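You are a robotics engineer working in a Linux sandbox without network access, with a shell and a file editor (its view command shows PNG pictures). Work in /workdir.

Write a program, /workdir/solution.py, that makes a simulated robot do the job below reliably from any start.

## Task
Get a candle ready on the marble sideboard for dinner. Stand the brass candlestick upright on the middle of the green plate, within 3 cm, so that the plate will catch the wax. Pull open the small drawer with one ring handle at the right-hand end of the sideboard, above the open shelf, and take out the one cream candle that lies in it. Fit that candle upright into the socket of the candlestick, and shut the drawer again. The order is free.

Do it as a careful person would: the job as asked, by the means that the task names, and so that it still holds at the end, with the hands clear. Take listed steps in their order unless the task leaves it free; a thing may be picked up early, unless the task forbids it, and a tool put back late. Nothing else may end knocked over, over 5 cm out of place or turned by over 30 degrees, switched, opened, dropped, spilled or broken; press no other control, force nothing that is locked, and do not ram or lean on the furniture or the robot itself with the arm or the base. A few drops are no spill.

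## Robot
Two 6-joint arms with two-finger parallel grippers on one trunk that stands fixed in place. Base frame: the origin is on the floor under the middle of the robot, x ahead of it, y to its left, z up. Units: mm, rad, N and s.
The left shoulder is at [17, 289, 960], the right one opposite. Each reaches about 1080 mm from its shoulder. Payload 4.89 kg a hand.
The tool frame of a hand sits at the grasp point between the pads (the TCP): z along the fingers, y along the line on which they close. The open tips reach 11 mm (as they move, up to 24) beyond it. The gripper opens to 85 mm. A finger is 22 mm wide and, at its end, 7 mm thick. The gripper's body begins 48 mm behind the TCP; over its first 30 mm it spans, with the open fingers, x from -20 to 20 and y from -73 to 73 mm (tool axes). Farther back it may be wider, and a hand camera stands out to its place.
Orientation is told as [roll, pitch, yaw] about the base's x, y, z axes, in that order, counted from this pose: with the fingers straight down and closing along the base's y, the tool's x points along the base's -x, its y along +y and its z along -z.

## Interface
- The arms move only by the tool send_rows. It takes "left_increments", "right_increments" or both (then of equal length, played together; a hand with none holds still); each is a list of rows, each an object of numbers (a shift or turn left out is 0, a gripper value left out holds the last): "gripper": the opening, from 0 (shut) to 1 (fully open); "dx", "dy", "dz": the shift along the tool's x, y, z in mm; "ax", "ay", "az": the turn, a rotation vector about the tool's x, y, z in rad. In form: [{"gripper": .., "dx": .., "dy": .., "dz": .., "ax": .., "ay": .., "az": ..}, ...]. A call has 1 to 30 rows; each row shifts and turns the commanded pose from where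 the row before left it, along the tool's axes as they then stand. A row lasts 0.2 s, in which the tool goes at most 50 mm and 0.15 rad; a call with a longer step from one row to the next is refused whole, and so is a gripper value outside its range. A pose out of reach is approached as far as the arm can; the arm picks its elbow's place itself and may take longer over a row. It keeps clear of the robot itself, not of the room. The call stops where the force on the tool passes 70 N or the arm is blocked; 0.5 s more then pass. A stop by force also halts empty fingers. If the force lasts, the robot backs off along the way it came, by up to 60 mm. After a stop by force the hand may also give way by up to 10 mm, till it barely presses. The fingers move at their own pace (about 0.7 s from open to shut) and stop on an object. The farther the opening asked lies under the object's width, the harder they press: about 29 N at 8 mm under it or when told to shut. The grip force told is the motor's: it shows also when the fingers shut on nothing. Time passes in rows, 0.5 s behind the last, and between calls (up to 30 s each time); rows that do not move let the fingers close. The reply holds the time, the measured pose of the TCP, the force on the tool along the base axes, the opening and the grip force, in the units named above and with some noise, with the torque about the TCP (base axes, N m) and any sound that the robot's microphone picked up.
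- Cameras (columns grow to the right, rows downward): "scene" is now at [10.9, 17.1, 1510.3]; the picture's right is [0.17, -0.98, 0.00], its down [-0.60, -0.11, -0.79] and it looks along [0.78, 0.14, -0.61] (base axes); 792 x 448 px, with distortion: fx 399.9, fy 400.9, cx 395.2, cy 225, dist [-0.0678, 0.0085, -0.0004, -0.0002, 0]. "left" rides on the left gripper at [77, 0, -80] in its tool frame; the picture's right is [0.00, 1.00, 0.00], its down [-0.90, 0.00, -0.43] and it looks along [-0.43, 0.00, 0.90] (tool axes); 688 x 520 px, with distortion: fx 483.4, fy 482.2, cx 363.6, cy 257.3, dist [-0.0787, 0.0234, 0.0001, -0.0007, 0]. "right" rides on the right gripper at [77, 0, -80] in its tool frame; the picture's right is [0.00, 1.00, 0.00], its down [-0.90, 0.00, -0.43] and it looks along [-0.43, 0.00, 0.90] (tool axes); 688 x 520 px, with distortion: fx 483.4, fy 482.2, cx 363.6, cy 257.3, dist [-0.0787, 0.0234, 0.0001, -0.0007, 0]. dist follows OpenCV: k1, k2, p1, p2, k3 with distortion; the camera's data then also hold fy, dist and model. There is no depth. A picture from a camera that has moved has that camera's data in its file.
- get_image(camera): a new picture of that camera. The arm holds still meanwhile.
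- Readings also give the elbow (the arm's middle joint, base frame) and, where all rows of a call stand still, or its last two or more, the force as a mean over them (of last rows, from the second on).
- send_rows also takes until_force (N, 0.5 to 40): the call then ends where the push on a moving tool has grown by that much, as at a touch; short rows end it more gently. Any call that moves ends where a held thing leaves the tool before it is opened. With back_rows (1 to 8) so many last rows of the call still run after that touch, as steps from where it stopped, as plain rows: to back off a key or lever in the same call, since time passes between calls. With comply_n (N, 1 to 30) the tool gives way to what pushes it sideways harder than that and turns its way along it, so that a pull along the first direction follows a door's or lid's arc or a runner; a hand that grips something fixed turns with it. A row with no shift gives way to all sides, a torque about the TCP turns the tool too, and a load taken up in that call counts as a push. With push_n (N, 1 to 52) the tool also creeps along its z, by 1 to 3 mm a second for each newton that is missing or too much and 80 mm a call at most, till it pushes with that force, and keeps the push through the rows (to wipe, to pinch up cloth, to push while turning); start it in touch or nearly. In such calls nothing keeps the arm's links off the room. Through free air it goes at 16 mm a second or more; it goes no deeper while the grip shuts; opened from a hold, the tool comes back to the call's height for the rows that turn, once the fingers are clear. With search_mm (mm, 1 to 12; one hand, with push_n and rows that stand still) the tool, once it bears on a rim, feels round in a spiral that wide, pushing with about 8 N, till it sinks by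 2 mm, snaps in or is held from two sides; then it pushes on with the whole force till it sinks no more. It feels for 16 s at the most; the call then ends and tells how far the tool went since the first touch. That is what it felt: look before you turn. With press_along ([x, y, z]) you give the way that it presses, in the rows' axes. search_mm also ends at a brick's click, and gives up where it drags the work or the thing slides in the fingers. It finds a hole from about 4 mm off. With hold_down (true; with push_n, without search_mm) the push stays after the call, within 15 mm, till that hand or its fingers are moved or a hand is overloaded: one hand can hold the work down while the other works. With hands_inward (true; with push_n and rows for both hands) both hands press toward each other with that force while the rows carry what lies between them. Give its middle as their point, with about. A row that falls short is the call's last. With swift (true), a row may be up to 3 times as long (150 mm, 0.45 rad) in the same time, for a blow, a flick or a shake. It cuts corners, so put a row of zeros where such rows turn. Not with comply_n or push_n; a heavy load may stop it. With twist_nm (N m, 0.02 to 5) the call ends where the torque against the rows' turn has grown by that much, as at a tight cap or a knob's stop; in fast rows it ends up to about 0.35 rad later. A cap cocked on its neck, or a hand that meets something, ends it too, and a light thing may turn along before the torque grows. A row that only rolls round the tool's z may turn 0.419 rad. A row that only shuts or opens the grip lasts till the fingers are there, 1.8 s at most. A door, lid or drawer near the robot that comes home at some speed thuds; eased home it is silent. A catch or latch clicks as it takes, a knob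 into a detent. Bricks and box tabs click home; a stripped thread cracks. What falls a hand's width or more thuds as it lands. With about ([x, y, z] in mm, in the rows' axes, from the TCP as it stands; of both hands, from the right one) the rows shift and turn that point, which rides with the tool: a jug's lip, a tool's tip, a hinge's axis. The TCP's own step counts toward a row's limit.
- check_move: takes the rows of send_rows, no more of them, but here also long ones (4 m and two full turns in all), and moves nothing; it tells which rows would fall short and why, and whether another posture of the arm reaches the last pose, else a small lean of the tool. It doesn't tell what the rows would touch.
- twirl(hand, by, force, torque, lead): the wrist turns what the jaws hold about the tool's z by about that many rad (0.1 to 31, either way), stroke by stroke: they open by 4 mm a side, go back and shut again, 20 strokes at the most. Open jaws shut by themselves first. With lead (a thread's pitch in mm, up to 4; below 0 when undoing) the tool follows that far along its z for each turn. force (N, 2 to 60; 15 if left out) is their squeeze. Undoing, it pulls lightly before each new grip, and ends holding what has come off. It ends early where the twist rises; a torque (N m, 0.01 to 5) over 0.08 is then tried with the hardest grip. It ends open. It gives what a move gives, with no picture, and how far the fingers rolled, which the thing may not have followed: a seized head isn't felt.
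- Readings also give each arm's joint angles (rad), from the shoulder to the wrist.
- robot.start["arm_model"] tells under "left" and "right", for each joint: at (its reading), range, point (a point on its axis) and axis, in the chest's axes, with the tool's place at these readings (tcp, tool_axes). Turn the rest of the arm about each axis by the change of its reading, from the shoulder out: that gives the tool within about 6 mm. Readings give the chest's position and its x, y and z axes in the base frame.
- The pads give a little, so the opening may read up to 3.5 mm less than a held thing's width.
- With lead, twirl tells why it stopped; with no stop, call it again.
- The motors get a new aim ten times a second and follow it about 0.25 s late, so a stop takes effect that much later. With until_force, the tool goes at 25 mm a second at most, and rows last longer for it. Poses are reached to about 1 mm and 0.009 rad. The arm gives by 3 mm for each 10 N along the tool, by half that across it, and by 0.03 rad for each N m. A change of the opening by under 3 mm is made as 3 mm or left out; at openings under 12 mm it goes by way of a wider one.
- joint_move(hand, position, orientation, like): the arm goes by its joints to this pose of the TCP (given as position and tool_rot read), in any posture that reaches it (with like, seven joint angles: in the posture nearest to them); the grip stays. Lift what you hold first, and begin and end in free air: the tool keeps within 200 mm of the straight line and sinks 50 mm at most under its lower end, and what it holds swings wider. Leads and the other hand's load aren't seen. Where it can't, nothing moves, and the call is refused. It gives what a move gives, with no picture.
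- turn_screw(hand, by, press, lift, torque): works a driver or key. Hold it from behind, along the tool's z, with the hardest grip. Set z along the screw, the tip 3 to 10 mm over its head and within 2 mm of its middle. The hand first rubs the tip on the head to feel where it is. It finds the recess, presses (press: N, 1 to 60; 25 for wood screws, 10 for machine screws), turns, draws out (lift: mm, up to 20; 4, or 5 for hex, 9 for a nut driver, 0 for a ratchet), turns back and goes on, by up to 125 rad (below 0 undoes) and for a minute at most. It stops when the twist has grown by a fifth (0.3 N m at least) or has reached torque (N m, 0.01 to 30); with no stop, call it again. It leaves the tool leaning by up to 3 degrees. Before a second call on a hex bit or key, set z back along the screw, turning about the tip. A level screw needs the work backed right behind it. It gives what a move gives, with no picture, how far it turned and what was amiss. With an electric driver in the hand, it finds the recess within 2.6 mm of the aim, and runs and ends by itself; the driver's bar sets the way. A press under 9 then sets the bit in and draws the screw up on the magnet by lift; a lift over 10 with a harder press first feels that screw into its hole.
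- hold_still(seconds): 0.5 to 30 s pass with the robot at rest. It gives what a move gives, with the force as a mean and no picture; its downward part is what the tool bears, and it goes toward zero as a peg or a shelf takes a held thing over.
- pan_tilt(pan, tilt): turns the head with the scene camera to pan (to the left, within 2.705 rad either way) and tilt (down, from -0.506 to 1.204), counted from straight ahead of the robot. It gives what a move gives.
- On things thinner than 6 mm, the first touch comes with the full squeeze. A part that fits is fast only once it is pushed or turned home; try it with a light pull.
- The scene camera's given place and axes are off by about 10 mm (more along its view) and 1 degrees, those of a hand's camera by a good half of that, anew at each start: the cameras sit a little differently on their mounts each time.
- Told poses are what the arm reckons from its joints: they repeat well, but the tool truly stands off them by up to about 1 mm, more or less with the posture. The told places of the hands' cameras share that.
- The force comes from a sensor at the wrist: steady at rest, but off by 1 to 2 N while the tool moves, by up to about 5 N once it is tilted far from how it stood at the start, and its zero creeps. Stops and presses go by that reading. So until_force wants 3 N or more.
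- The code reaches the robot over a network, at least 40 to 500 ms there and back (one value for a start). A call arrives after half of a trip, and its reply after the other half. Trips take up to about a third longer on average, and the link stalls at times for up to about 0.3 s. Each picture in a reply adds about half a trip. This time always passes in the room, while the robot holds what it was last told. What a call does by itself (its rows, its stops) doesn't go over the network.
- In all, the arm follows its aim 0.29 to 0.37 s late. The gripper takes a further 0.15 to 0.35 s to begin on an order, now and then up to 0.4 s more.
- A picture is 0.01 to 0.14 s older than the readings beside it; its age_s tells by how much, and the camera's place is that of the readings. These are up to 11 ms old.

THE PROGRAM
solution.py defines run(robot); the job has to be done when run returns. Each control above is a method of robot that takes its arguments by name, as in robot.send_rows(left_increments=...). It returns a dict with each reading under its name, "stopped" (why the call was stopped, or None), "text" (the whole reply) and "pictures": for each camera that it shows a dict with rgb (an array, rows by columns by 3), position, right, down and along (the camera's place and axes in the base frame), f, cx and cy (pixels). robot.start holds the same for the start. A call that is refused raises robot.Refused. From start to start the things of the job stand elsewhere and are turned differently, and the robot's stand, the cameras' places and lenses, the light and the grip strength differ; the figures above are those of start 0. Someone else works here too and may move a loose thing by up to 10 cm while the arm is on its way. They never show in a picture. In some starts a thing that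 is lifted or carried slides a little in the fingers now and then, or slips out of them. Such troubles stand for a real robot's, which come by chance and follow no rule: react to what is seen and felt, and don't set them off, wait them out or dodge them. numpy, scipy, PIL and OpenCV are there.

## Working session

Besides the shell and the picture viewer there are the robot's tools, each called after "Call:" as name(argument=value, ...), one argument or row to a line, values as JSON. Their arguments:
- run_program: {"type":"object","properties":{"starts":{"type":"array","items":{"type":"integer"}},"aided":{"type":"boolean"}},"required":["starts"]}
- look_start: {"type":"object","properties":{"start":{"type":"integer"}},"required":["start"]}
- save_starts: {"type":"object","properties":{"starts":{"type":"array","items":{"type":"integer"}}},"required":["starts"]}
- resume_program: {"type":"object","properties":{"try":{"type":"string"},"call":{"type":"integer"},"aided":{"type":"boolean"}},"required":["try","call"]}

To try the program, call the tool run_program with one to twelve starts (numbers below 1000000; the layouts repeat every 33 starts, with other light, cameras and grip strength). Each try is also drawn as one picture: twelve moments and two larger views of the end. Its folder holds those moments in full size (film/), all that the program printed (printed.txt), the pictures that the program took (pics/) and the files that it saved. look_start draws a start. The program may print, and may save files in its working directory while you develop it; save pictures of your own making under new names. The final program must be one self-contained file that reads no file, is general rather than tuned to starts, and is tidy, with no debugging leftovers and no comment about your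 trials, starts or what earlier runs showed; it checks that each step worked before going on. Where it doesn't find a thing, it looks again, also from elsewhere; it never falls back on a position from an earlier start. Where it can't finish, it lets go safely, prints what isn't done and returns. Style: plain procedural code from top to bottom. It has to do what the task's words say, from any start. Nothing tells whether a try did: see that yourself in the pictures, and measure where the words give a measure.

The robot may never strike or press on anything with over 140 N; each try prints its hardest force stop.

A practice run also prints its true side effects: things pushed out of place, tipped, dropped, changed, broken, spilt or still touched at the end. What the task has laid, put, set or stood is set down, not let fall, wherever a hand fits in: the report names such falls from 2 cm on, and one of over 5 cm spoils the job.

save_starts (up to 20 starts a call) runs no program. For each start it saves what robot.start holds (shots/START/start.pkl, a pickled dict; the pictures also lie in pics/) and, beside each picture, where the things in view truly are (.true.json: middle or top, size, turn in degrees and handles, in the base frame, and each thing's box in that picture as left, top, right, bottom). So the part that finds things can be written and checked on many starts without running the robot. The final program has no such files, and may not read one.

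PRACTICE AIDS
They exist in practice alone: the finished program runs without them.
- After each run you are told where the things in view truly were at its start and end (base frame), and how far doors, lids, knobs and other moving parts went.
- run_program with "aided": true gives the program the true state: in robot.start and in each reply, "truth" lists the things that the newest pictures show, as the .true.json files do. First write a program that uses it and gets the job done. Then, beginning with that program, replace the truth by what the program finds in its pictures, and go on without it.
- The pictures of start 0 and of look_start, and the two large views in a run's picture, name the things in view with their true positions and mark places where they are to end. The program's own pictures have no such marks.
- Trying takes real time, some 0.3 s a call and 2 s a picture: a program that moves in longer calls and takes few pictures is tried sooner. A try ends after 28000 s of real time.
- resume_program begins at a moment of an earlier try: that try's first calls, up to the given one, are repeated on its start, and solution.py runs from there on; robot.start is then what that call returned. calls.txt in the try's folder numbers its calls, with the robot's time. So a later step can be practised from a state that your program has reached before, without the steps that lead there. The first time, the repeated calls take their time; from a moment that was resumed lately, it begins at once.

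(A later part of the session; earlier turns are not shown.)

View /workdir/dev/sheet0.png

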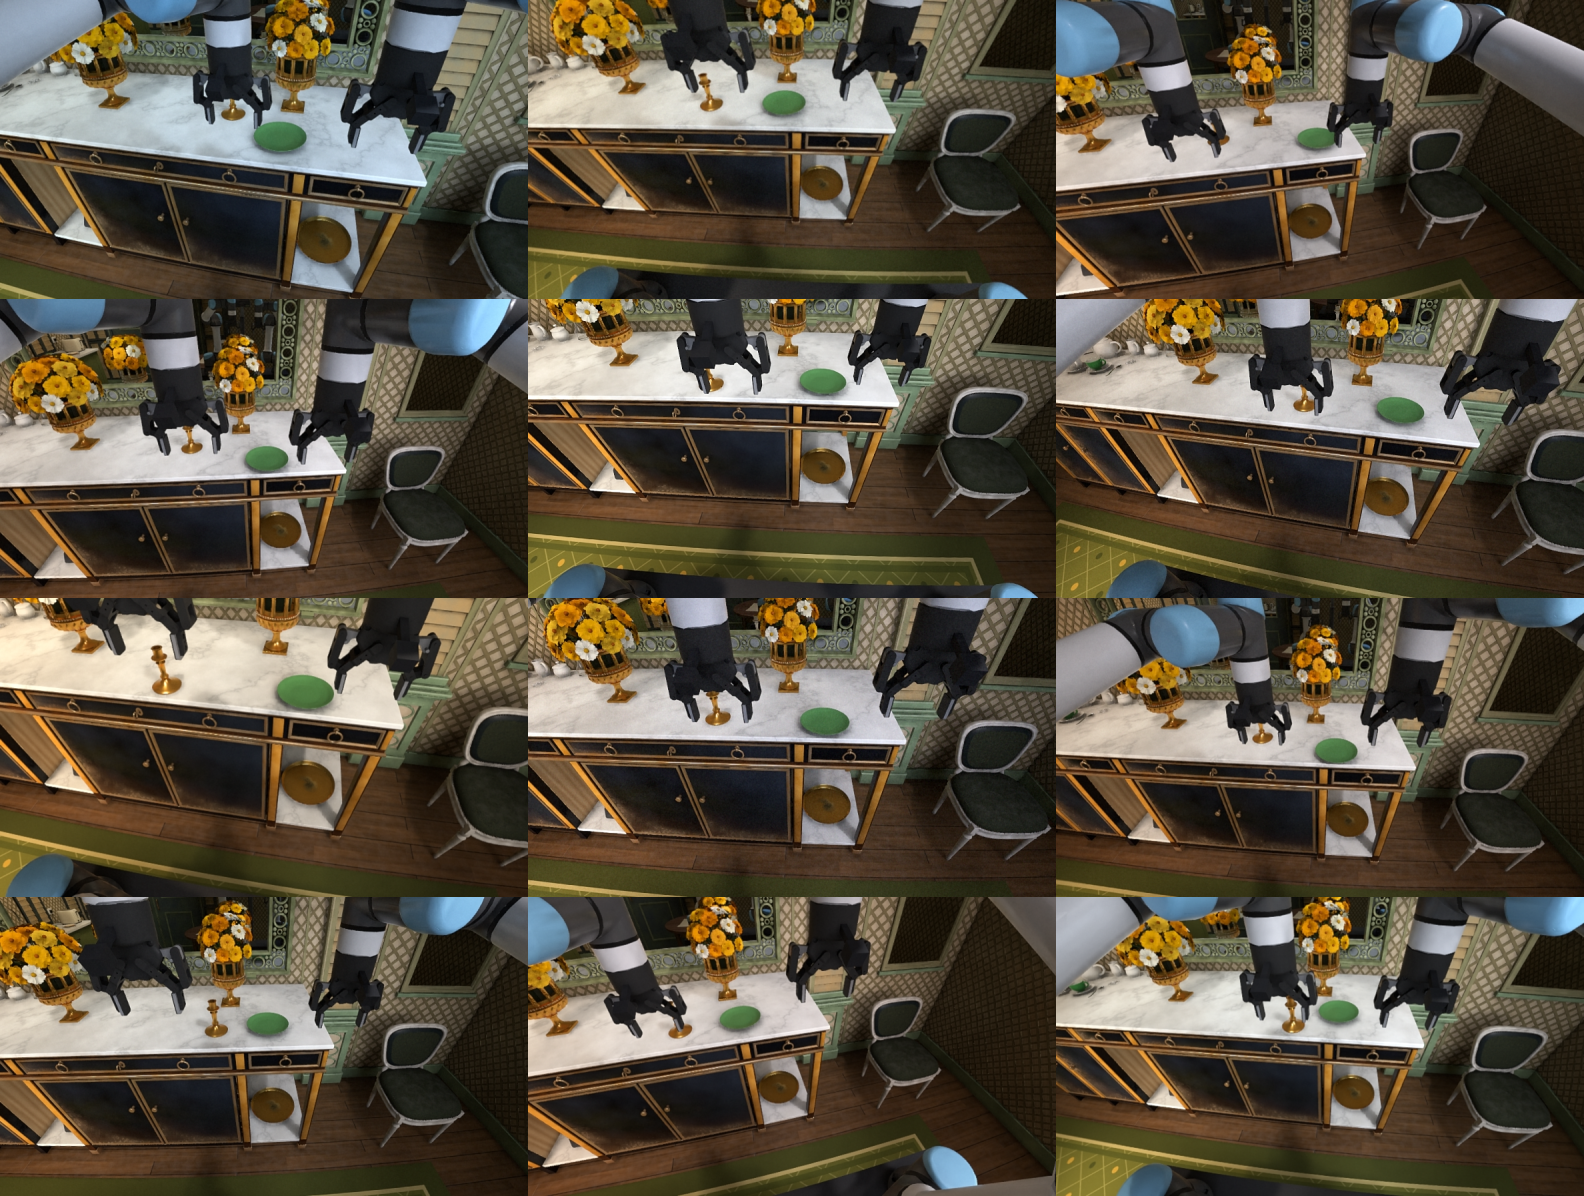

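View /workdir/dev/sheet1.png

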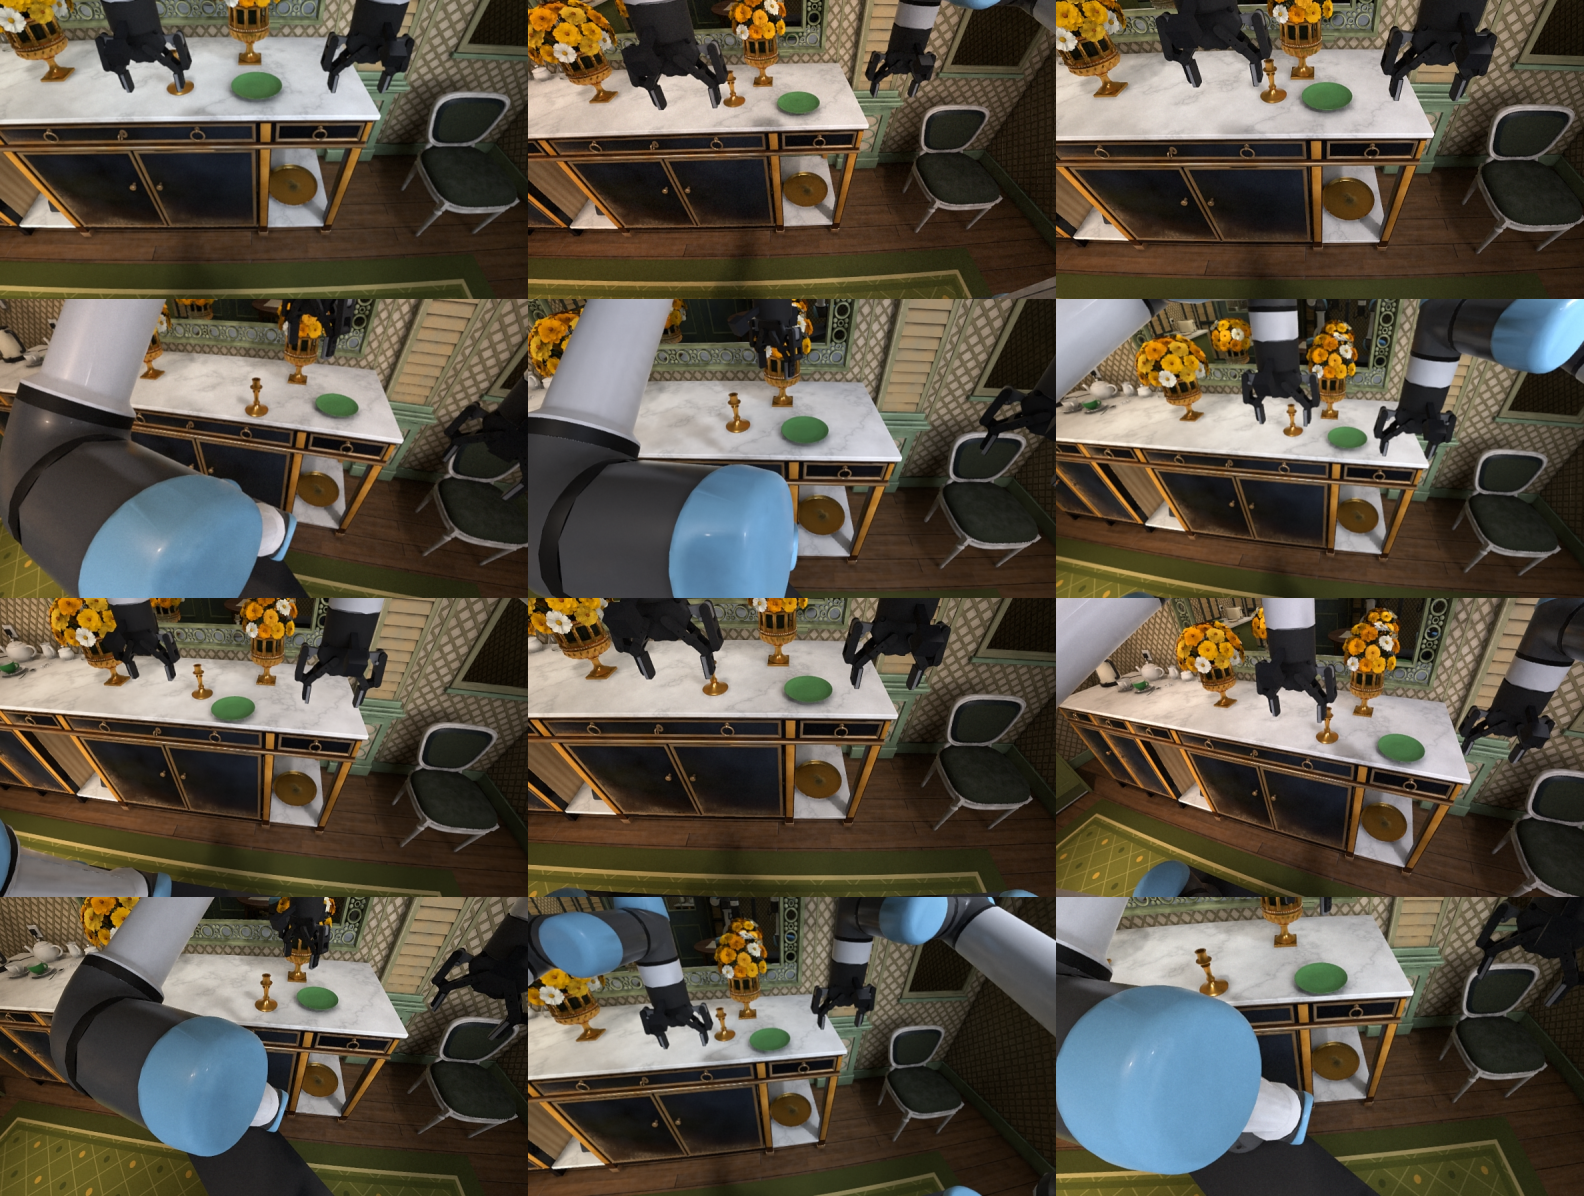

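```bash
cd /workdir; cat shots/1/pics/000_scene.true.json; echo; cat shots/15/pics/000_scene.true.json; echo; python3 -c "
import pickle,json,numpy as np,cv2
for i in range(33):
    s=pickle.load(open(f'shots/{i}/start.pkl','rb'))
    p=s['pictures']
    print(i,[(c,p[c]['rgb'].shape[:2],p[c]['f'],p[c]['cx'],p[c]['cy'],p[c]['dist'][0]) for c in p], s['left_tool_rot'],s['right_tool_rot'],p['scene']['position'])
"
```

```text
{"time_s": 0.0, "things": [{"name": "candle drawer", "centre": [934.0, -195.0, 818.0], "handles": [[702.0, -195.0, 808.0]], "moves": "slides", "axis": [-1.0, 0.0, 0.0], "now": 0.0, "shut_open": [0.0, 400.0], "box": [414, 199, 533, 225]}, {"name": "brass candlestick", "centre": [850.0, 416.0, 1006.0], "size": [108.0, 105.0, 152.0], "yaw": -58.0, "tilt": 0, "foot_top_z": [930.0, 1082.0], "box": [254, 109, 293, 167]}, {"name": "side plate", "top": [854.0, 72.0, 936.0], "size": [117.0, 117.0], "yaw": -117.0}, {"name": "candlestick socket", "top": [850.0, 416.0, 1050.0], "size": [24.0, 24.0], "yaw": -58.0}]}
{"time_s": 0.0, "things": [{"name": "candle drawer", "centre": [833.0, 629.0, 818.0], "handles": [[669.0, 465.0, 808.0]], "moves": "slides", "axis": [-0.71, -0.71, 0.0], "now": 0.0, "shut_open": [0.0, 400.0], "box": [461, 200, 584, 241]}, {"name": "brass candlestick", "centre": [415.0, 809.0, 1006.0], "size": [108.0, 105.0, 152.0], "yaw": 3.0, "tilt": 0, "foot_top_z": [930.0, 1082.0], "box": [367, 117, 402, 177]}, {"name": "side plate", "top": [746.0, 630.0, 936.0], "size": [117.0, 117.0], "yaw": -98.0}, {"name": "candlestick socket", "top": [415.0, 809.0, 1050.0], "size": [24.0, 24.0], "yaw": 3.0}]}
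0 [('scene', (448, 792), 399.9, 395.2, 225.0, np.float64(-0.0678)), ('right', (520, 688), 483.4, 363.6, 257.3, np.float64(-0.0787)), ('left', (520, 688), 483.4, 363.6, 257.3, np.float64(-0.0787))] [0.0, -0.002, 0.0] [0.0, 0.0, 0.0] [  10.9   17.1 1510.3]
1 [('scene', (448, 792), 323.6, 395.2, 225.0, np.float64(-0.0678)), ('right', (520, 688), 483.4, 363.6, 257.3, np.float64(-0.0787)), ('left', (520, 688), 483.4, 363.6, 257.3, np.float64(-0.0787))] [0.0, 0.0, 0.0] [0.0, 0.0, -0.002] [   5.     3.8 1497. ]
2 [('scene', (448, 792), 332.6, 395.2, 225.0, np.float64(-0.0678)), ('right', (520, 688), 483.4, 363.6, 257.3, np.float64(-0.0787)), ('left', (520, 688), 483.4, 363.6, 257.3, np.float64(-0.0787))] [0.0, 0.0, 0.0] [0.0, -0.002, 0.0] [  12.3  -20.6 1515.3]
3 [('scene', (448, 792), 322.1, 395.2, 225.0, np.float64(-0.0678)), ('right', (520, 688), 483.4, 363.6, 257.3, np.float64(-0.0787)), ('left', (520, 688), 483.4, 363.6, 257.3, np.float64(-0.0787))] [-0.002, -0.002, -0.002] [0.004, 0.0, 0.0] [  15.4   -7.6 1518.6]
4 [('scene', (448, 792), 360.9, 395.2, 225.0, np.float64(-0.0678)), ('right', (520, 688), 483.4, 363.6, 257.3, np.float64(-0.0787)), ('left', (520, 688), 483.4, 363.6, 257.3, np.float64(-0.0787))] [0.002, 0.001, -0.002] [0.0, -0.002, 0.0] [   4.3    3.3 1495.9]
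5 [('scene', (448, 792), 357.1, 395.2, 225.0, np.float64(-0.0678)), ('right', (520, 688), 483.4, 363.6, 257.3, np.float64(-0.0787)), ('left', (520, 688), 483.4, 363.6, 257.3, np.float64(-0.0787))] [0.0, -0.003, -0.002] [0.002, -0.002, 0.0] [   5.7   17.4 1500.6]
6 [('scene', (448, 792), 406.1, 395.2, 225.0, np.float64(-0.0678)), ('right', (520, 688), 483.4, 363.6, 257.3, np.float64(-0.0787)), ('left', (520, 688), 483.4, 363.6, 257.3, np.float64(-0.0787))] [0.0, 0.0, 0.0] [0.0, 0.002, 0.0] [   3.3   13.5 1495.7]
7 [('scene', (448, 792), 365.5, 395.2, 225.0, np.float64(-0.0678)), ('right', (520, 688), 483.4, 363.6, 257.3, np.float64(-0.0787)), ('left', (520, 688), 483.4, 363.6, 257.3, np.float64(-0.0787))] [0.0, 0.0, 0.0] [0.002, 0.0, 0.0] [  10.7    5.2 1507.1]
8 [('scene', (448, 792), 313.3, 395.2, 225.0, np.float64(-0.0678)), ('right', (520, 688), 483.4, 363.6, 257.3, np.float64(-0.0787)), ('left', (520, 688), 483.4, 363.6, 257.3, np.float64(-0.0787))] [0.0, 0.0, 0.0] [0.0, 0.0, 0.0] [  14.3    4.6 1515.2]
9 [('scene', (448, 792), 324.6, 395.2, 225.0, np.float64(-0.0678)), ('right', (520, 688), 483.4, 363.6, 257.3, np.float64(-0.0787)), ('left', (520, 688), 483.4, 363.6, 257.3, np.float64(-0.0787))] [0.0, 0.0, 0.0] [0.0, 0.0, 0.0] [  12.1   -5.5 1510.1]
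10 [('scene', (448, 792), 313.3, 395.2, 225.0, np.float64(-0.0678)), ('right', (520, 688), 483.4, 363.6, 257.3, np.float64(-0.0787)), ('left', (520, 688), 483.4, 363.6, 257.3, np.float64(-0.0787))] [0.0, 0.0, 0.0] [0.0, 0.0, 0.0] [   6.2  -22.1 1503.2]
11 [('scene', (448, 792), 312.2, 395.2, 225.0, np.float64(-0.0678)), ('right', (520, 688), 483.4, 363.6, 257.3, np.float64(-0.0787)), ('left', (520, 688), 483.4, 363.6, 257.3, np.float64(-0.0787))] [0.0, 0.0, 0.0] [0.003, 0.0, 0.0] [   9.2    9.7 1504.8]
12 [('scene', (448, 792), 393.6, 395.2, 225.0, np.float64(-0.0678)), ('right', (520, 688), 483.4, 363.6, 257.3, np.float64(-0.0787)), ('left', (520, 688), 483.4, 363.6, 257.3, np.float64(-0.0787))] [0.0, 0.0, 0.0] [-0.002, -0.002, 0.002] [   6.8   -3.5 1499.9]
13 [('scene', (448, 792), 348.9, 395.2, 225.0, np.float64(-0.0678)), ('right', (520, 688), 483.4, 363.6, 257.3, np.float64(-0.0787)), ('left', (520, 688), 483.4, 363.6, 257.3, np.float64(-0.0787))] [-0.002, 0.0, 0.0] [0.002, 0.0, 0.0] [   8.8   -2.9 1503.2]
14 [('scene', (448, 792), 401.3, 395.2, 225.0, np.float64(-0.0678)), ('right', (520, 688), 483.4, 363.6, 257.3, np.float64(-0.0787)), ('left', (520, 688), 483.4, 363.6, 257.3, np.float64(-0.0787))] [0.001, -0.002, 0.0] [0.003, 0.0, 0.0] [7.0e+00 1.1e+00 1.5e+03]
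15 [('scene', (448, 792), 327.4, 395.2, 225.0, np.float64(-0.0678)), ('right', (520, 688), 483.4, 363.6, 257.3, np.float64(-0.0787)), ('left', (520, 688), 483.4, 363.6, 257.3, np.float64(-0.0787))] [-0.002, -0.002, 0.002] [-0.002, 0.002, 0.002] [ -36.4   78.5 1499.9]
16 [('scene', (448, 792), 351.0, 395.2, 225.0, np.float64(-0.0678)), ('right', (520, 688), 483.4, 363.6, 257.3, np.float64(-0.0787)), ('left', (520, 688), 483.4, 363.6, 257.3, np.float64(-0.0787))] [0.0, 0.0, 0.0] [0.0, 0.0, 0.0] [ -18.    70.5 1509.4]
17 [('scene', (448, 792), 317.6, 395.2, 225.0, np.float64(-0.0678)), ('right', (520, 688), 483.4, 363.6, 257.3, np.float64(-0.0787)), ('left', (520, 688), 483.4, 363.6, 257.3, np.float64(-0.0787))] [-0.003, 0.0, 0.0] [0.001, -0.002, 0.0] [  13.1   11.6 1513.5]
18 [('scene', (448, 792), 332.6, 395.2, 225.0, np.float64(-0.0678)), ('right', (520, 688), 483.4, 363.6, 257.3, np.float64(-0.0787)), ('left', (520, 688), 483.4, 363.6, 257.3, np.float64(-0.0787))] [0.0, 0.0, 0.0] [0.0, 0.0, 0.0] [   6.7   11.4 1500.7]
19 [('scene', (448, 792), 372.0, 395.2, 225.0, np.float64(-0.0678)), ('right', (520, 688), 483.4, 363.6, 257.3, np.float64(-0.0787)), ('left', (520, 688), 483.4, 363.6, 257.3, np.float64(-0.0787))] [0.0, 0.002, -0.002] [0.0, 0.0, 0.0] [5.4000e+00 6.0000e-01 1.4974e+03]
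20 [('scene', (448, 792), 323.3, 395.2, 225.0, np.float64(-0.0678)), ('right', (520, 688), 483.4, 363.6, 257.3, np.float64(-0.0787)), ('left', (520, 688), 483.4, 363.6, 257.3, np.float64(-0.0787))] [0.002, 0.0, 0.0] [0.0, 0.0, 0.0] [   8.    28.3 1509.9]
21 [('scene', (448, 792), 309.5, 395.2, 225.0, np.float64(-0.0678)), ('right', (520, 688), 483.4, 363.6, 257.3, np.float64(-0.0787)), ('left', (520, 688), 483.4, 363.6, 257.3, np.float64(-0.0787))] [0.0, -0.002, 0.002] [-0.002, 0.0, 0.001] [ -32.3   72.2 1495.4]
22 [('scene', (448, 792), 318.3, 395.2, 225.0, np.float64(-0.0678)), ('right', (520, 688), 483.4, 363.6, 257.3, np.float64(-0.0787)), ('left', (520, 688), 483.4, 363.6, 257.3, np.float64(-0.0787))] [0.0, 0.0, 0.0] [0.0, 0.0, 0.0] [  15.4  -14.7 1510.4]
23 [('scene', (448, 792), 375.8, 395.2, 225.0, np.float64(-0.0678)), ('right', (520, 688), 483.4, 363.6, 257.3, np.float64(-0.0787)), ('left', (520, 688), 483.4, 363.6, 257.3, np.float64(-0.0787))] [0.0, 0.0, 0.002] [0.0, 0.0, 0.002] [ -18.6   55.4 1491.3]
24 [('scene', (448, 792), 348.9, 395.2, 225.0, np.float64(-0.0678)), ('right', (520, 688), 483.4, 363.6, 257.3, np.float64(-0.0787)), ('left', (520, 688), 483.4, 363.6, 257.3, np.float64(-0.0787))] [-0.002, -0.002, 0.001] [0.0, -0.002, 0.0] [   7.7   -4.2 1501.5]
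25 [('scene', (448, 792), 372.7, 395.2, 225.0, np.float64(-0.0678)), ('right', (520, 688), 483.4, 363.6, 257.3, np.float64(-0.0787)), ('left', (520, 688), 483.4, 363.6, 257.3, np.float64(-0.0787))] [0.0, 0.0, 0.0] [0.0, 0.0, -0.002] [  13.    -7.9 1512.4]
26 [('scene', (448, 792), 329.1, 395.2, 225.0, np.float64(-0.0678)), ('right', (520, 688), 483.4, 363.6, 257.3, np.float64(-0.0787)), ('left', (520, 688), 483.4, 363.6, 257.3, np.float64(-0.0787))] [0.0, 0.0, 0.0] [0.0, 0.0, 0.0] [  12.4  -17.3 1513.9]
27 [('scene', (448, 792), 310.1, 395.2, 225.0, np.float64(-0.0678)), ('right', (520, 688), 483.4, 363.6, 257.3, np.float64(-0.0787)), ('left', (520, 688), 483.4, 363.6, 257.3, np.float64(-0.0787))] [0.0, 0.0, 0.0] [0.0, 0.0, 0.002] [ -34.7   75.6 1497.5]
28 [('scene', (448, 792), 331.7, 395.2, 225.0, np.float64(-0.0678)), ('right', (520, 688), 483.4, 363.6, 257.3, np.float64(-0.0787)), ('left', (520, 688), 483.4, 363.6, 257.3, np.float64(-0.0787))] [-0.002, 0.0, 0.002] [0.002, 0.0, 0.0] [   7.3   13.4 1502.2]
29 [('scene', (448, 792), 382.8, 395.2, 225.0, np.float64(-0.0678)), ('right', (520, 688), 483.4, 363.6, 257.3, np.float64(-0.0787)), ('left', (520, 688), 483.4, 363.6, 257.3, np.float64(-0.0787))] [0.0, 0.0, -0.002] [0.0, 0.002, 0.0] [  13.5   13.6 1515.2]
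30 [('scene', (448, 792), 330.9, 395.2, 225.0, np.float64(-0.0678)), ('right', (520, 688), 483.4, 363.6, 257.3, np.float64(-0.0787)), ('left', (520, 688), 483.4, 363.6, 257.3, np.float64(-0.0787))] [0.0, 0.0, 0.0] [0.0, -0.002, -0.004] [  14.1   12.5 1516.4]
31 [('scene', (448, 792), 309.6, 395.2, 225.0, np.float64(-0.0678)), ('right', (520, 688), 483.4, 363.6, 257.3, np.float64(-0.0787)), ('left', (520, 688), 483.4, 363.6, 257.3, np.float64(-0.0787))] [-0.002, 0.002, 0.002] [0.0, 0.0, 0.0] [ -25.9   70.2 1499. ]
32 [('scene', (448, 792), 334.8, 395.2, 225.0, np.float64(-0.0678)), ('right', (520, 688), 483.4, 363.6, 257.3, np.float64(-0.0787)), ('left', (520, 688), 483.4, 363.6, 257.3, np.float64(-0.0787))] [0.0, 0.0, 0.0] [0.0, 0.003, -0.004] [   6.2   -9.5 1499.6]
```

```bash
mkdir -p /workdir/dev; cd /workdir/dev; cat > base.py <<'EOF'
import numpy as np, cv2, pickle, time
from scipy.spatial.transform import Rotation as Rot
DOWN=np.diag([-1.,1.,-1.])
def rotvec(v): return cv2.Rodrigues(np.asarray(v,float))[0]
def rotlog(R): return Rot.from_matrix(R).as_rotvec()
def unit(v):
    v=np.asarray(v,float); return v/np.linalg.norm(v)
def pose(r,h):
    return np.array(r[h+'_position'],float), Rot.from_euler('xyz',r[h+'_tool_rot']).as_matrix()@DOWN
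def rpy(R): return Rot.from_matrix(R@DOWN).as_euler('xyz')
def frame(z,x):
    z=unit(z); x=np.asarray(x,float); x=unit(x-z*(x@z)); return np.column_stack([x,np.cross(z,x),z])
def tool(az,pitch,up=False):
    """az: heading of the fingers; pitch: below horizontal"""
    h=np.array([np.cos(az),np.sin(az),0]); Z=np.array([0,0,1.])
    z=h*np.cos(pitch)-Z*np.sin(pitch); x=-h*np.sin(pitch)-Z*np.cos(pitch)
    return frame(z,-x if up else x)
J=[0,1,3,4,5,6]
class Arm:
    def __init__(s,start,h):
        m=start['arm_model'][h]; C=np.array(start['chest axes']).T; c=np.array(start['chest position'])
        s.at=np.array(m['at'])[J]; s.range=np.array(m['range'])[J]
        s.pt=np.array(m['point'])[J]@C.T+c; s.ax=np.array(m['axis'])[J]@C.T; s.ax/=np.linalg.norm(s.ax,axis=1)[:,None]
        s.tcp=C@np.array(m['tcp'])+c; s.R=C@np.array(m['tool_axes']).T
    def fk(s,q):
        R=np.eye(3);t=np.zeros(3);P=[];A=[]
        for i in range(6):
            P.append(R@s.pt[i]+t);A.append(R@s.ax[i])
            Q=rotvec(s.ax[i]*(q[i]-s.at[i])); t=t+R@(s.pt[i]-Q@s.pt[i]); R=R@Q
        return R@s.tcp+t,R@s.R,np.array(P),np.array(A)
    def ik(s,q,p,R,n=30):
        q=np.array(q,float)
        for _ in range(n):
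            p0,R0,P,A=s.fk(q); e=np.r_[p-p0,300*cv2.Rodrigues(R@R0.T)[0].ravel()]
            if np.linalg.norm(e)<.3: return q,True
            Jm=np.vstack([np.cross(A,p0-P).T,300*A.T])
            d=np.linalg.solve(Jm.T@Jm+25*np.eye(6),Jm.T@e); q+=d*min(1,.4/np.abs(d).max())
        return q,False
def rows_between(p0,R0,p1,R1,step=45,turn=.14):
    w=rotlog(R0.T@R1); n=max(1,int(np.ceil(max(np.linalg.norm(p1-p0)/step,np.linalg.norm(w)/turn))))
    rows=[];R=R0
    for i in range(n):
        d=R.T@(p1-p0)/n; rows.append(dict(zip(['dx','dy','dz','ax','ay','az'],map(float,np.r_[d,w/n])))); R=R@rotvec(w/n)
    return rows
S={}
def note(r):
    S['r']=r; return r
def show(tag,h):
    r=S['r']; print(tag,'t',r['t'],r[h+'_position'],r[h+'_tool_rot'],'F',r[h+'_ft_force'],'M',r[h+'_moment'],'op',r[h+'_opening'],r[h+'_grip_force'],'q',r[h+'_joint angles'],'stop',r['stopped'],list(r['pictures']))
def go(robot,h,p,R=None,g=None,step=45,turn=.14,**kw):
    p0,R0=pose(S['r'],h); R=R0 if R is None else R
    rows=rows_between(p0,R0,np.array(p,float),R,step,turn)
    if g is not None: rows[0]['gripper']=g
    for i in range(0,len(rows),30):
        r=note(robot.send_rows(**{h+'_increments':rows[i:i+30]},**kw))
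        if r['stopped']: break
    show('go',h); return r
def grip(robot,h,g):
    r=note(robot.send_rows(**{h+'_increments':[{'gripper':g}]})); show('grip',h); return r
def snap(robot,cam,name):
    r=note(robot.get_image(camera=cam)); pickle.dump(r,open(name+'.pkl','wb')); cv2.imwrite(name+'.png',r['pictures'][cam]['rgb'][:,:,::-1]); return r
def truth(r):
    t=r['truth']; t=t['things'] if isinstance(t,dict) else t
    return {x['name']:x for x in t}
EOF
cat > k1.py <<'EOF'
from base import *
np.set_printoptions(precision=2,suppress=True,linewidth=160)
s=pickle.load(open('../shots/1/start.pkl','rb'))
for h in ['left','right']:
    a=Arm(s,h); print(h); p,R,P,A=a.fk(np.zeros(6)); print(p,R,P,A,sep='\n')
def track(h,poses):
    a=Arm(s,h); q=a.at; p,R,_,_=a.fk(q)
    for p1,R1 in poses:
        p1=np.array(p1,float); w=rotlog(R.T@R1); ok=True; mx=0
        for t in np.linspace(0,1,21)[1:]:
            q2,o=a.ik(q,p+(p1-p)*t,R@rotvec(w*t)); ok&=o and (q2>a.range[:,0]).all() and (q2<a.range[:,1]).all(); mx=max(mx,abs(q2-q).max()); q=q2
        p,R=p1,R1; print(h,p1,ok,q,'%.2f'%mx, a.fk(q)[2][2:5].round().tolist())
d=np.radians
track('right',[([500,-195,1000],tool(0,d(45))),([560,-195,850],tool(0,d(20))),([700,-195,810],tool(0,d(0))),([450,-195,810],tool(0,d(0)))])
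track('left',[([650,400,1150],tool(0,d(45))),([750,416,1050],tool(0,d(20))),([850,416,1010],tool(0,d(20)))])
EOF
python3 k1.py
```

```text
left
[ 160.02   44.1  1777.14]
[[-1. -0. -0.]
 [ 0.  0. -1.]
 [ 0. -1. -0.]]
[[  60.08  420.09  960.1 ]
 [  60.03  282.09  960.1 ]
 [  60.11  413.09 1385.11]
 [  60.15  413.04 1777.11]
 [  60.11  286.11 1777.11]
 [ 160.04  186.1  1777.17]]
[[ 0.  0. -1.]
 [ 0.  1.  0.]
 [ 0.  1.  0.]
 [-0. -1. -0.]
 [ 1. -0. -0.]
 [ 0.  1.  0.]]
right
[ 159.93  -43.87 1777.05]
[[-1. -0.  0.]
 [ 0. -0.  1.]
 [-0.  1.  0.]]
[[  59.92 -419.91  960.1 ]
 [  59.97 -281.87  960.1 ]
 [  59.85 -412.95 1385.1 ]
 [  59.83 -412.89 1777.1 ]
 [  59.88 -285.86 1777.1 ]
 [ 159.91 -185.97 1777.05]]
[[ 0.  0.  1.]
 [ 0.  1.  0.]
 [ 0.  1.  0.]
 [-0. -1. -0.]
 [-1.  0. -0.]
 [ 0.  1.  0.]]
right [ 500. -195. 1000.] True [ 0.3  -0.05  2.42  3.14  1.78  0.22] 0.13 [[39.0, -419.0, 1385.0], [298.0, -338.0, 1102.0], [260.0, -217.0, 1102.0]]
right [ 560. -195.  850.] True [0.3  0.88 2.35 4.44 1.85 0.11] 0.07 [[372.0, -316.0, 1230.0], [336.0, -327.0, 839.0], [299.0, -205.0, 839.0]]
right [ 700. -195.  810.] True [0.22 1.23 1.82 4.62 1.79 0.  ] 0.03 [[450.0, -327.0, 1100.0], [485.0, -319.0, 710.0], [458.0, -195.0, 710.0]]
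right [ 450. -195.  810.] False [0.47 1.34 2.28 5.19 2.04 0.  ] 0.03 [[426.0, -228.0, 1058.0], [265.0, -309.0, 710.0], [208.0, -195.0, 710.0]]
left [ 650.  400. 1150.] True [-0.28 -0.1   2.02  2.68  1.38 -0.2 ] 0.09 [[19.0, 401.0, 1383.0], [375.0, 502.0, 1252.0], [410.0, 380.0, 1252.0]]
left [ 750.  416. 1050.] True [-0.29  0.41  2.08  3.7   1.3  -0.1 ] 0.05 [[224.0, 461.0, 1350.0], [453.0, 528.0, 1039.0], [488.0, 406.0, 1039.0]]
left [ 850.  416. 1010.] True [-0.23  0.65  1.79  3.65  1.35 -0.08] 0.02 [[312.0, 473.0, 1298.0], [559.0, 531.0, 999.0], [589.0, 408.0, 999.0]]
```

```bash
cd /workdir/dev; cat > e1.py <<'EOF'
def run(robot):
    note(robot.start); d=np.radians
    T=truth(robot.start); hd=np.array(T['candle drawer']['handles'][0]); c=np.array(T['brass candlestick']['centre'])
    go(robot,'right',[520,hd[1],1000],tool(0,d(55))); snap(robot,'right','a1')
    go(robot,'right',hd+[-110,0,60],tool(0,d(35))); snap(robot,'right','a2')
    snap(robot,'scene','a3')
    go(robot,'right',hd+[-70,-70,40],tool(d(40),d(30))); snap(robot,'right','a4')
    go(robot,'right',hd+[-60,0,30],tool(0,d(25))); snap(robot,'right','a5')
    go(robot,'right',[520,hd[1]-100,1000],tool(0,d(55)))
    go(robot,'left',c+[-200,0,170],tool(0,d(50))); snap(robot,'left','b1')
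    go(robot,'left',c+[-110,0,70],tool(0,d(35))); snap(robot,'left','b2')
    snap(robot,'scene','b3')
    go(robot,'left',c+[-40,0,160],tool(0,d(70)))
    go(robot,'left',c+[0,0,150],tool(0,d(90))); snap(robot,'left','b4')
    print(S['r']['text'])
EOF
cat base.py e1.py > ../solution.py
```

```text
(no output)
```

Call:
run_program(
  starts=[1],
  aided=true,
)

```text
start 1: the program crashed; ended at 3 s after 2 calls; force stops 0; side effects: none; picture: runs/004_start1/film.png
truly, at the start (base frame, mm): candle drawer middle [934.0, -195.0, 818.0], slid to 0.0 (shut 0.0, open 400.0); brass candlestick middle [850.0, 416.0, 1006.0], turned -58.0 degrees; side plate top [854.0, 72.0, 936.0], turned -117.0 degrees; candlestick socket top [850.0, 416.0, 1050.0], turned -58.0 degrees
truly, at the end (base frame, mm): candle drawer middle [934.0, -195.0, 818.0], slid to 0.0 (shut 0.0, open 400.0); brass candlestick middle [850.0, 416.0, 1006.0], turned -58.0 degrees; side plate top [854.0, 72.0, 936.0], turned -117.0 degrees; candlestick socket top [850.0, 416.0, 1050.0], turned -58.0 degrees; candle drawer ring middle [702.0, -195.0, 832.0], turned to 0.0 degrees (shut 0.0, open 120.0); side plate middle [854.0, 72.0, 940.0], turned -117.0 degrees
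truly, parts that move: candle drawer slides from 0 (shut) to 400 (open) mm: 0 at the start, 0 to 0 on the way, 0 at the end; candle drawer ring turns from 0 (shut) to 120 (open) degrees: 0 at the start, 0 to 0 on the way, 0 at the end
go t 2.6 [519.1, -194.7, 1000.7] [-0.003, -0.607, 0.002] F [1.1, -0.6, 0.4] M [0.07, 0.17, 0.11] op 85.0 0.0 q [0.265, -0.056, 0.0, 2.286, 2.82, 1.724, 0.218] stop None []
Traceback (most recent call last):
  File "solution.py", line 69, in run
    go(robot,'right',hd+[-110,0,60],tool(0,d(35))); snap(robot,'right','a2')
    ~~^^^^^^^^^^^^^^^^^^^^^^^^^^^^^^^^^^^^^^^^^^^^
  File "solution.py", line 51, in go
    p0,R0=pose(S['r'],h); R=R0 if R is None else R
          ~~~~^^^^^^^^^^
  File "solution.py", line 9, in pose
    return np.array(r[h+'_position'],float), Rot.from_euler('xyz',r[h+'_tool_rot']).as_matrix()@DOWN
                    ~^^^^^^^^^^^^^^^
KeyError: 'right_position'
```

```bash
cd /workdir/dev; python3 -c "
import pickle
r=pickle.load(open('../runs/004_start1/a1.pkl','rb'))
print({k:v for k,v in r.items() if k!='pictures'}); print({k:v for k,v in r['pictures']['right'].items() if k!='rgb'})
"; ls -R ../runs/004_start1; cat ../runs/004_start1/calls.txt
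python3 - <<'EOF'
s=open('base.py').read()
s=s.replace("    S['r']=r; return r","    S['r']={**S.get('r',{}),**r}; return r")
s=s.replace("pickle.dump(r,","pickle.dump(S['r'],")
open('base.py','w').write(s)
EOF
cat base.py e1.py > ../solution.py
```

```text
{'stopped': None, 'text': 'taken', 'taken': '', 'truth': [{'name': 'candle drawer', 'centre': [934.0, -195.0, 818.0], 'handles': [[702.0, -195.0, 808.0]], 'moves': 'slides', 'axis': [-1.0, 0.0, 0.0], 'now': 0.0, 'shut_open': [0.0, 400.0]}, {'name': 'brass candlestick', 'centre': [850.0, 416.0, 1006.0], 'size': [108.0, 105.0, 152.0], 'yaw': -58.0, 'tilt': 0, 'foot_top_z': [930.0, 1082.0]}, {'name': 'side plate', 'top': [854.0, 72.0, 936.0], 'size': [117.0, 117.0], 'yaw': -117.0}, {'name': 'candlestick socket', 'top': [850.0, 416.0, 1050.0], 'size': [24.0, 24.0], 'yaw': -58.0}, {'name': 'candle drawer ring', 'centre': [702.0, -195.0, 832.0], 'moves': 'turns', 'axis': [0.0, 1.0, 0.0], 'pivot': [702.0, -195.0, 857.0], 'now': 0.0, 'shut_open': [0.0, 120.0]}, {'name': 'side plate', 'centre': [854.0, 72.0, 940.0], 'size': [200.0, 197.0, 20.0], 'yaw': -117.0, 'tilt': 0, 'foot_top_z': [930.0, 950.0]}]}
{'position': array([ 410.5, -193.8, 1021.9]), 'right': array([ 6.0e-04,  1.0e+00, -4.4e-03]), 'down': array([0.4956, 0.0036, 0.8686]), 'along': array([ 0.8686, -0.0027, -0.4956]), 'f': 483.4, 'cx': 363.6, 'cy': 257.3, 'fy': 482.2, 'dist': array([-0.0787,  0.0234,  0.0001, -0.0007,  0.    ]), 'model': 'radial', 'age_s': 0.106}
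../runs/004_start1:
a1.pkl
a1.png
calls.txt
film
film.png
pics
printed.txt
solution.py

../runs/004_start1/film:
00_0s.png
01_0s.png
02_0s.png
03_0s.png
04_0s.png
05_0s.png
06_3s.png
07_3s.png
08_3s.png
09_3s.png
10_3s.png
11_3s.png

../runs/004_start1/pics:
000_left.json
000_left.png
000_right.json
000_right.png
000_scene.json
000_scene.png
002_right.json
002_right.png
1 2.6 s send_rows
2 3.0 s get_image
```

Call:
run_program(
  starts=[1],
  aided=true,
)

```text
start 1: the program ran to its end; ended at 26 s after 18 calls; force stops 0; side effects: none; picture: runs/005_start1/film.png
truly, at the start (base frame, mm): candle drawer middle [934.0, -195.0, 818.0], slid to 0.0 (shut 0.0, open 400.0); brass candlestick middle [850.0, 416.0, 1006.0], turned -58.0 degrees; side plate top [854.0, 72.0, 936.0], turned -117.0 degrees; candlestick socket top [850.0, 416.0, 1050.0], turned -58.0 degrees
truly, at the end (base frame, mm): candle drawer middle [934.0, -195.0, 818.0], slid to 0.0 (shut 0.0, open 400.0); brass candlestick middle [800.0, 434.0, 1006.0], turned -57.0 degrees; side plate top [854.0, 72.0, 936.0], turned -117.0 degrees; candlestick socket top [800.0, 434.0, 1050.0], turned -57.0 degrees; candle drawer ring middle [702.0, -195.0, 832.0], turned to 0.0 degrees (shut 0.0, open 120.0); silk marigold middle [1066.0, 150.0, 1181.0], turned -90.0 degrees; silk daisy middle [1031.0, 123.0, 1181.0], turned -90.0 degrees; silk marigold middle [1111.0, 153.0, 1181.0], turned -90.0 degrees; silk marigold middle [1076.0, 143.0, 1218.0], turned -90.0 degrees; drawer key middle [715.0, 540.0, 842.0], turned to -0.0 degrees (shut 0.0, open 90.0); silk marigold middle [1042.0, 122.0, 1219.0], turned -90.0 degrees; silver drawer middle [924.0, 550.0, 814.0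], slid to 0.0 (shut 0.0, open 400.0); silk marigold middle [1030.0, 76.0, 1181.0], turned -90.0 degrees; silver drawer ring middle [702.0, 265.0, 832.0], turned to 0.0 degrees (shut 0.0, open 120.0); silk daisy middle [994.0, 812.0, 1183.0], turned -90.0 degrees; silk marigold middle [1142.0, 153.0, 1212.0], turned -90.0 degrees
truly, parts that move: candle drawer slides from 0 (shut) to 400 (open) mm: 0 at the start, 0 to 0 on the way, 0 at the end; candle drawer ring turns from 0 (shut) to 120 (open) degrees: 0 at the start, 0 to 0 on the way, 0 at the end; drawer key turns from 0 (shut) to 90 (open) degrees: -0 at the start, -0 to -0 on the way, -0 at the end; silver drawer ring turns from 0 (shut) to 120 (open) degrees: 0 at the start, 0 to 0 on the way, 0 at the end; silver drawer slides from 0 (shut) to 400 (open) mm: 0 at the start, 0 to 0 on the way, 0 at the end
go t 2.6 [519.4, -195.1, 1000.5] [0.0, -0.605, 0.001] F [1.2, -0.7, 0.7] M [0.08, 0.2, 0.12] op 85.0 0.0 q [0.262, -0.056, 0.0, 2.288, 2.822, 1.719, 0.216] stop None []
go t 5.1 [592.7, -194.6, 868.2] [-0.002, -0.962, 0.0] F [1.6, -0.7, 1.2] M [0.06, 0.3, 0.18] op 85.0 0.1 q [0.257, 0.606, 0.0, 2.33, 3.882, 1.782, 0.148] stop None []
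go t 8.9 [632.4, -265.4, 847.3] [-0.006, -1.049, 0.703] F [0.1, 0.8, 0.1] M [-0.04, 0.02, 0.01] op 85.0 0.1 q [-0.283, 0.691, 0.0, 2.33, 3.791, 0.766, -0.642] stop None []
go t 11.9 [641.4, -195.2, 838.1] [0.007, -1.133, -0.002] F [1.5, 0.3, 1.1] M [-0.02, 0.25, 0.04] op 85.0 0.0 q [0.232, 0.85, 0.0, 2.185, 4.157, 1.777, 0.101] stop None []
go t 15.1 [519.8, -294.2, 1000.6] [0.0, -0.609, 0.002] F [1.4, -1.0, 0.5] M [0.13, 0.22, 0.13] op 85.0 0.1 q [-0.026, -0.182, 0.0, 2.398, 2.827, 1.555, -0.023] stop None []
go t 18.2 [649.8, 416.1, 1176.6] [0.002, -0.698, -0.003] F [0.2, -2.1, 0.3] M [0.17, 0.08, 0.24] op 85.0 0.0 q [-0.305, -0.113, 0.0, 1.897, 2.459, 1.375, -0.239] stop None []
go t 20.7 [739.7, 416.0, 1075.1] [-0.002, -0.958, 0.004] F [0.3, -2.4, 0.2] M [0.13, 0.1, 0.34] op 85.0 0.1 q [-0.274, 0.223, 0.0, 2.009, 3.171, 1.349, -0.159] stop None []
go t 24.1 [810.0, 415.8, 1166.6] [0.0, -0.353, 0.002] F [0.6, -0.9, -0.4] M [0.08, 0.07, 0.07] op 85.0 0.1 q [-0.195, 0.403, 0.0, 1.145, 1.895, 1.504, -0.182] stop None []
go t 25.7 [849.8, 416.2, 1156.2] [-0.002, -0.001, -0.007] F [-0.7, 0.5, -0.1] M [-0.1, -0.11, 0.0] op 85.0 0.1 q [-0.166, 0.848, 0.0, 0.311, 1.161, 1.569, -0.173] stop None []
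taken
```

```bash
cd /workdir/dev; cat > sheet.py <<'EOF'
import sys,cv2,numpy as np
out,cols,w=sys.argv[1],int(sys.argv[2]),int(sys.argv[3]); ims=[]
for f in sys.argv[4:]:
    im=cv2.imread(f); im=cv2.resize(im,(w,int(im.shape[0]*w/im.shape[1])),interpolation=cv2.INTER_AREA)
    cv2.putText(im,'/'.join(f.split('/')[-3:]).replace('runs/','').replace('pics/','')[:-4],(3,14),0,.45,(0,255,255),1); ims.append(im)
H=max(i.shape[0] for i in ims); ims=[np.vstack([i,np.zeros((H-i.shape[0],w,3),np.uint8)]) for i in ims]
while len(ims)%cols: ims.append(ims[0]*0)
cv2.imwrite(out,np.vstack([np.hstack(ims[i:i+cols]) for i in range(0,len(ims),cols)]))
EOF
R=../runs/005_start1; python3 sheet.py s.png 2 688 $R/a1.png $R/a2.png $R/a4.png $R/a5.png; python3 sheet.py s2.png 2 688 $R/b1.png $R/b2.png $R/b3.png $R/b4.png
```

```text
(no output)
```

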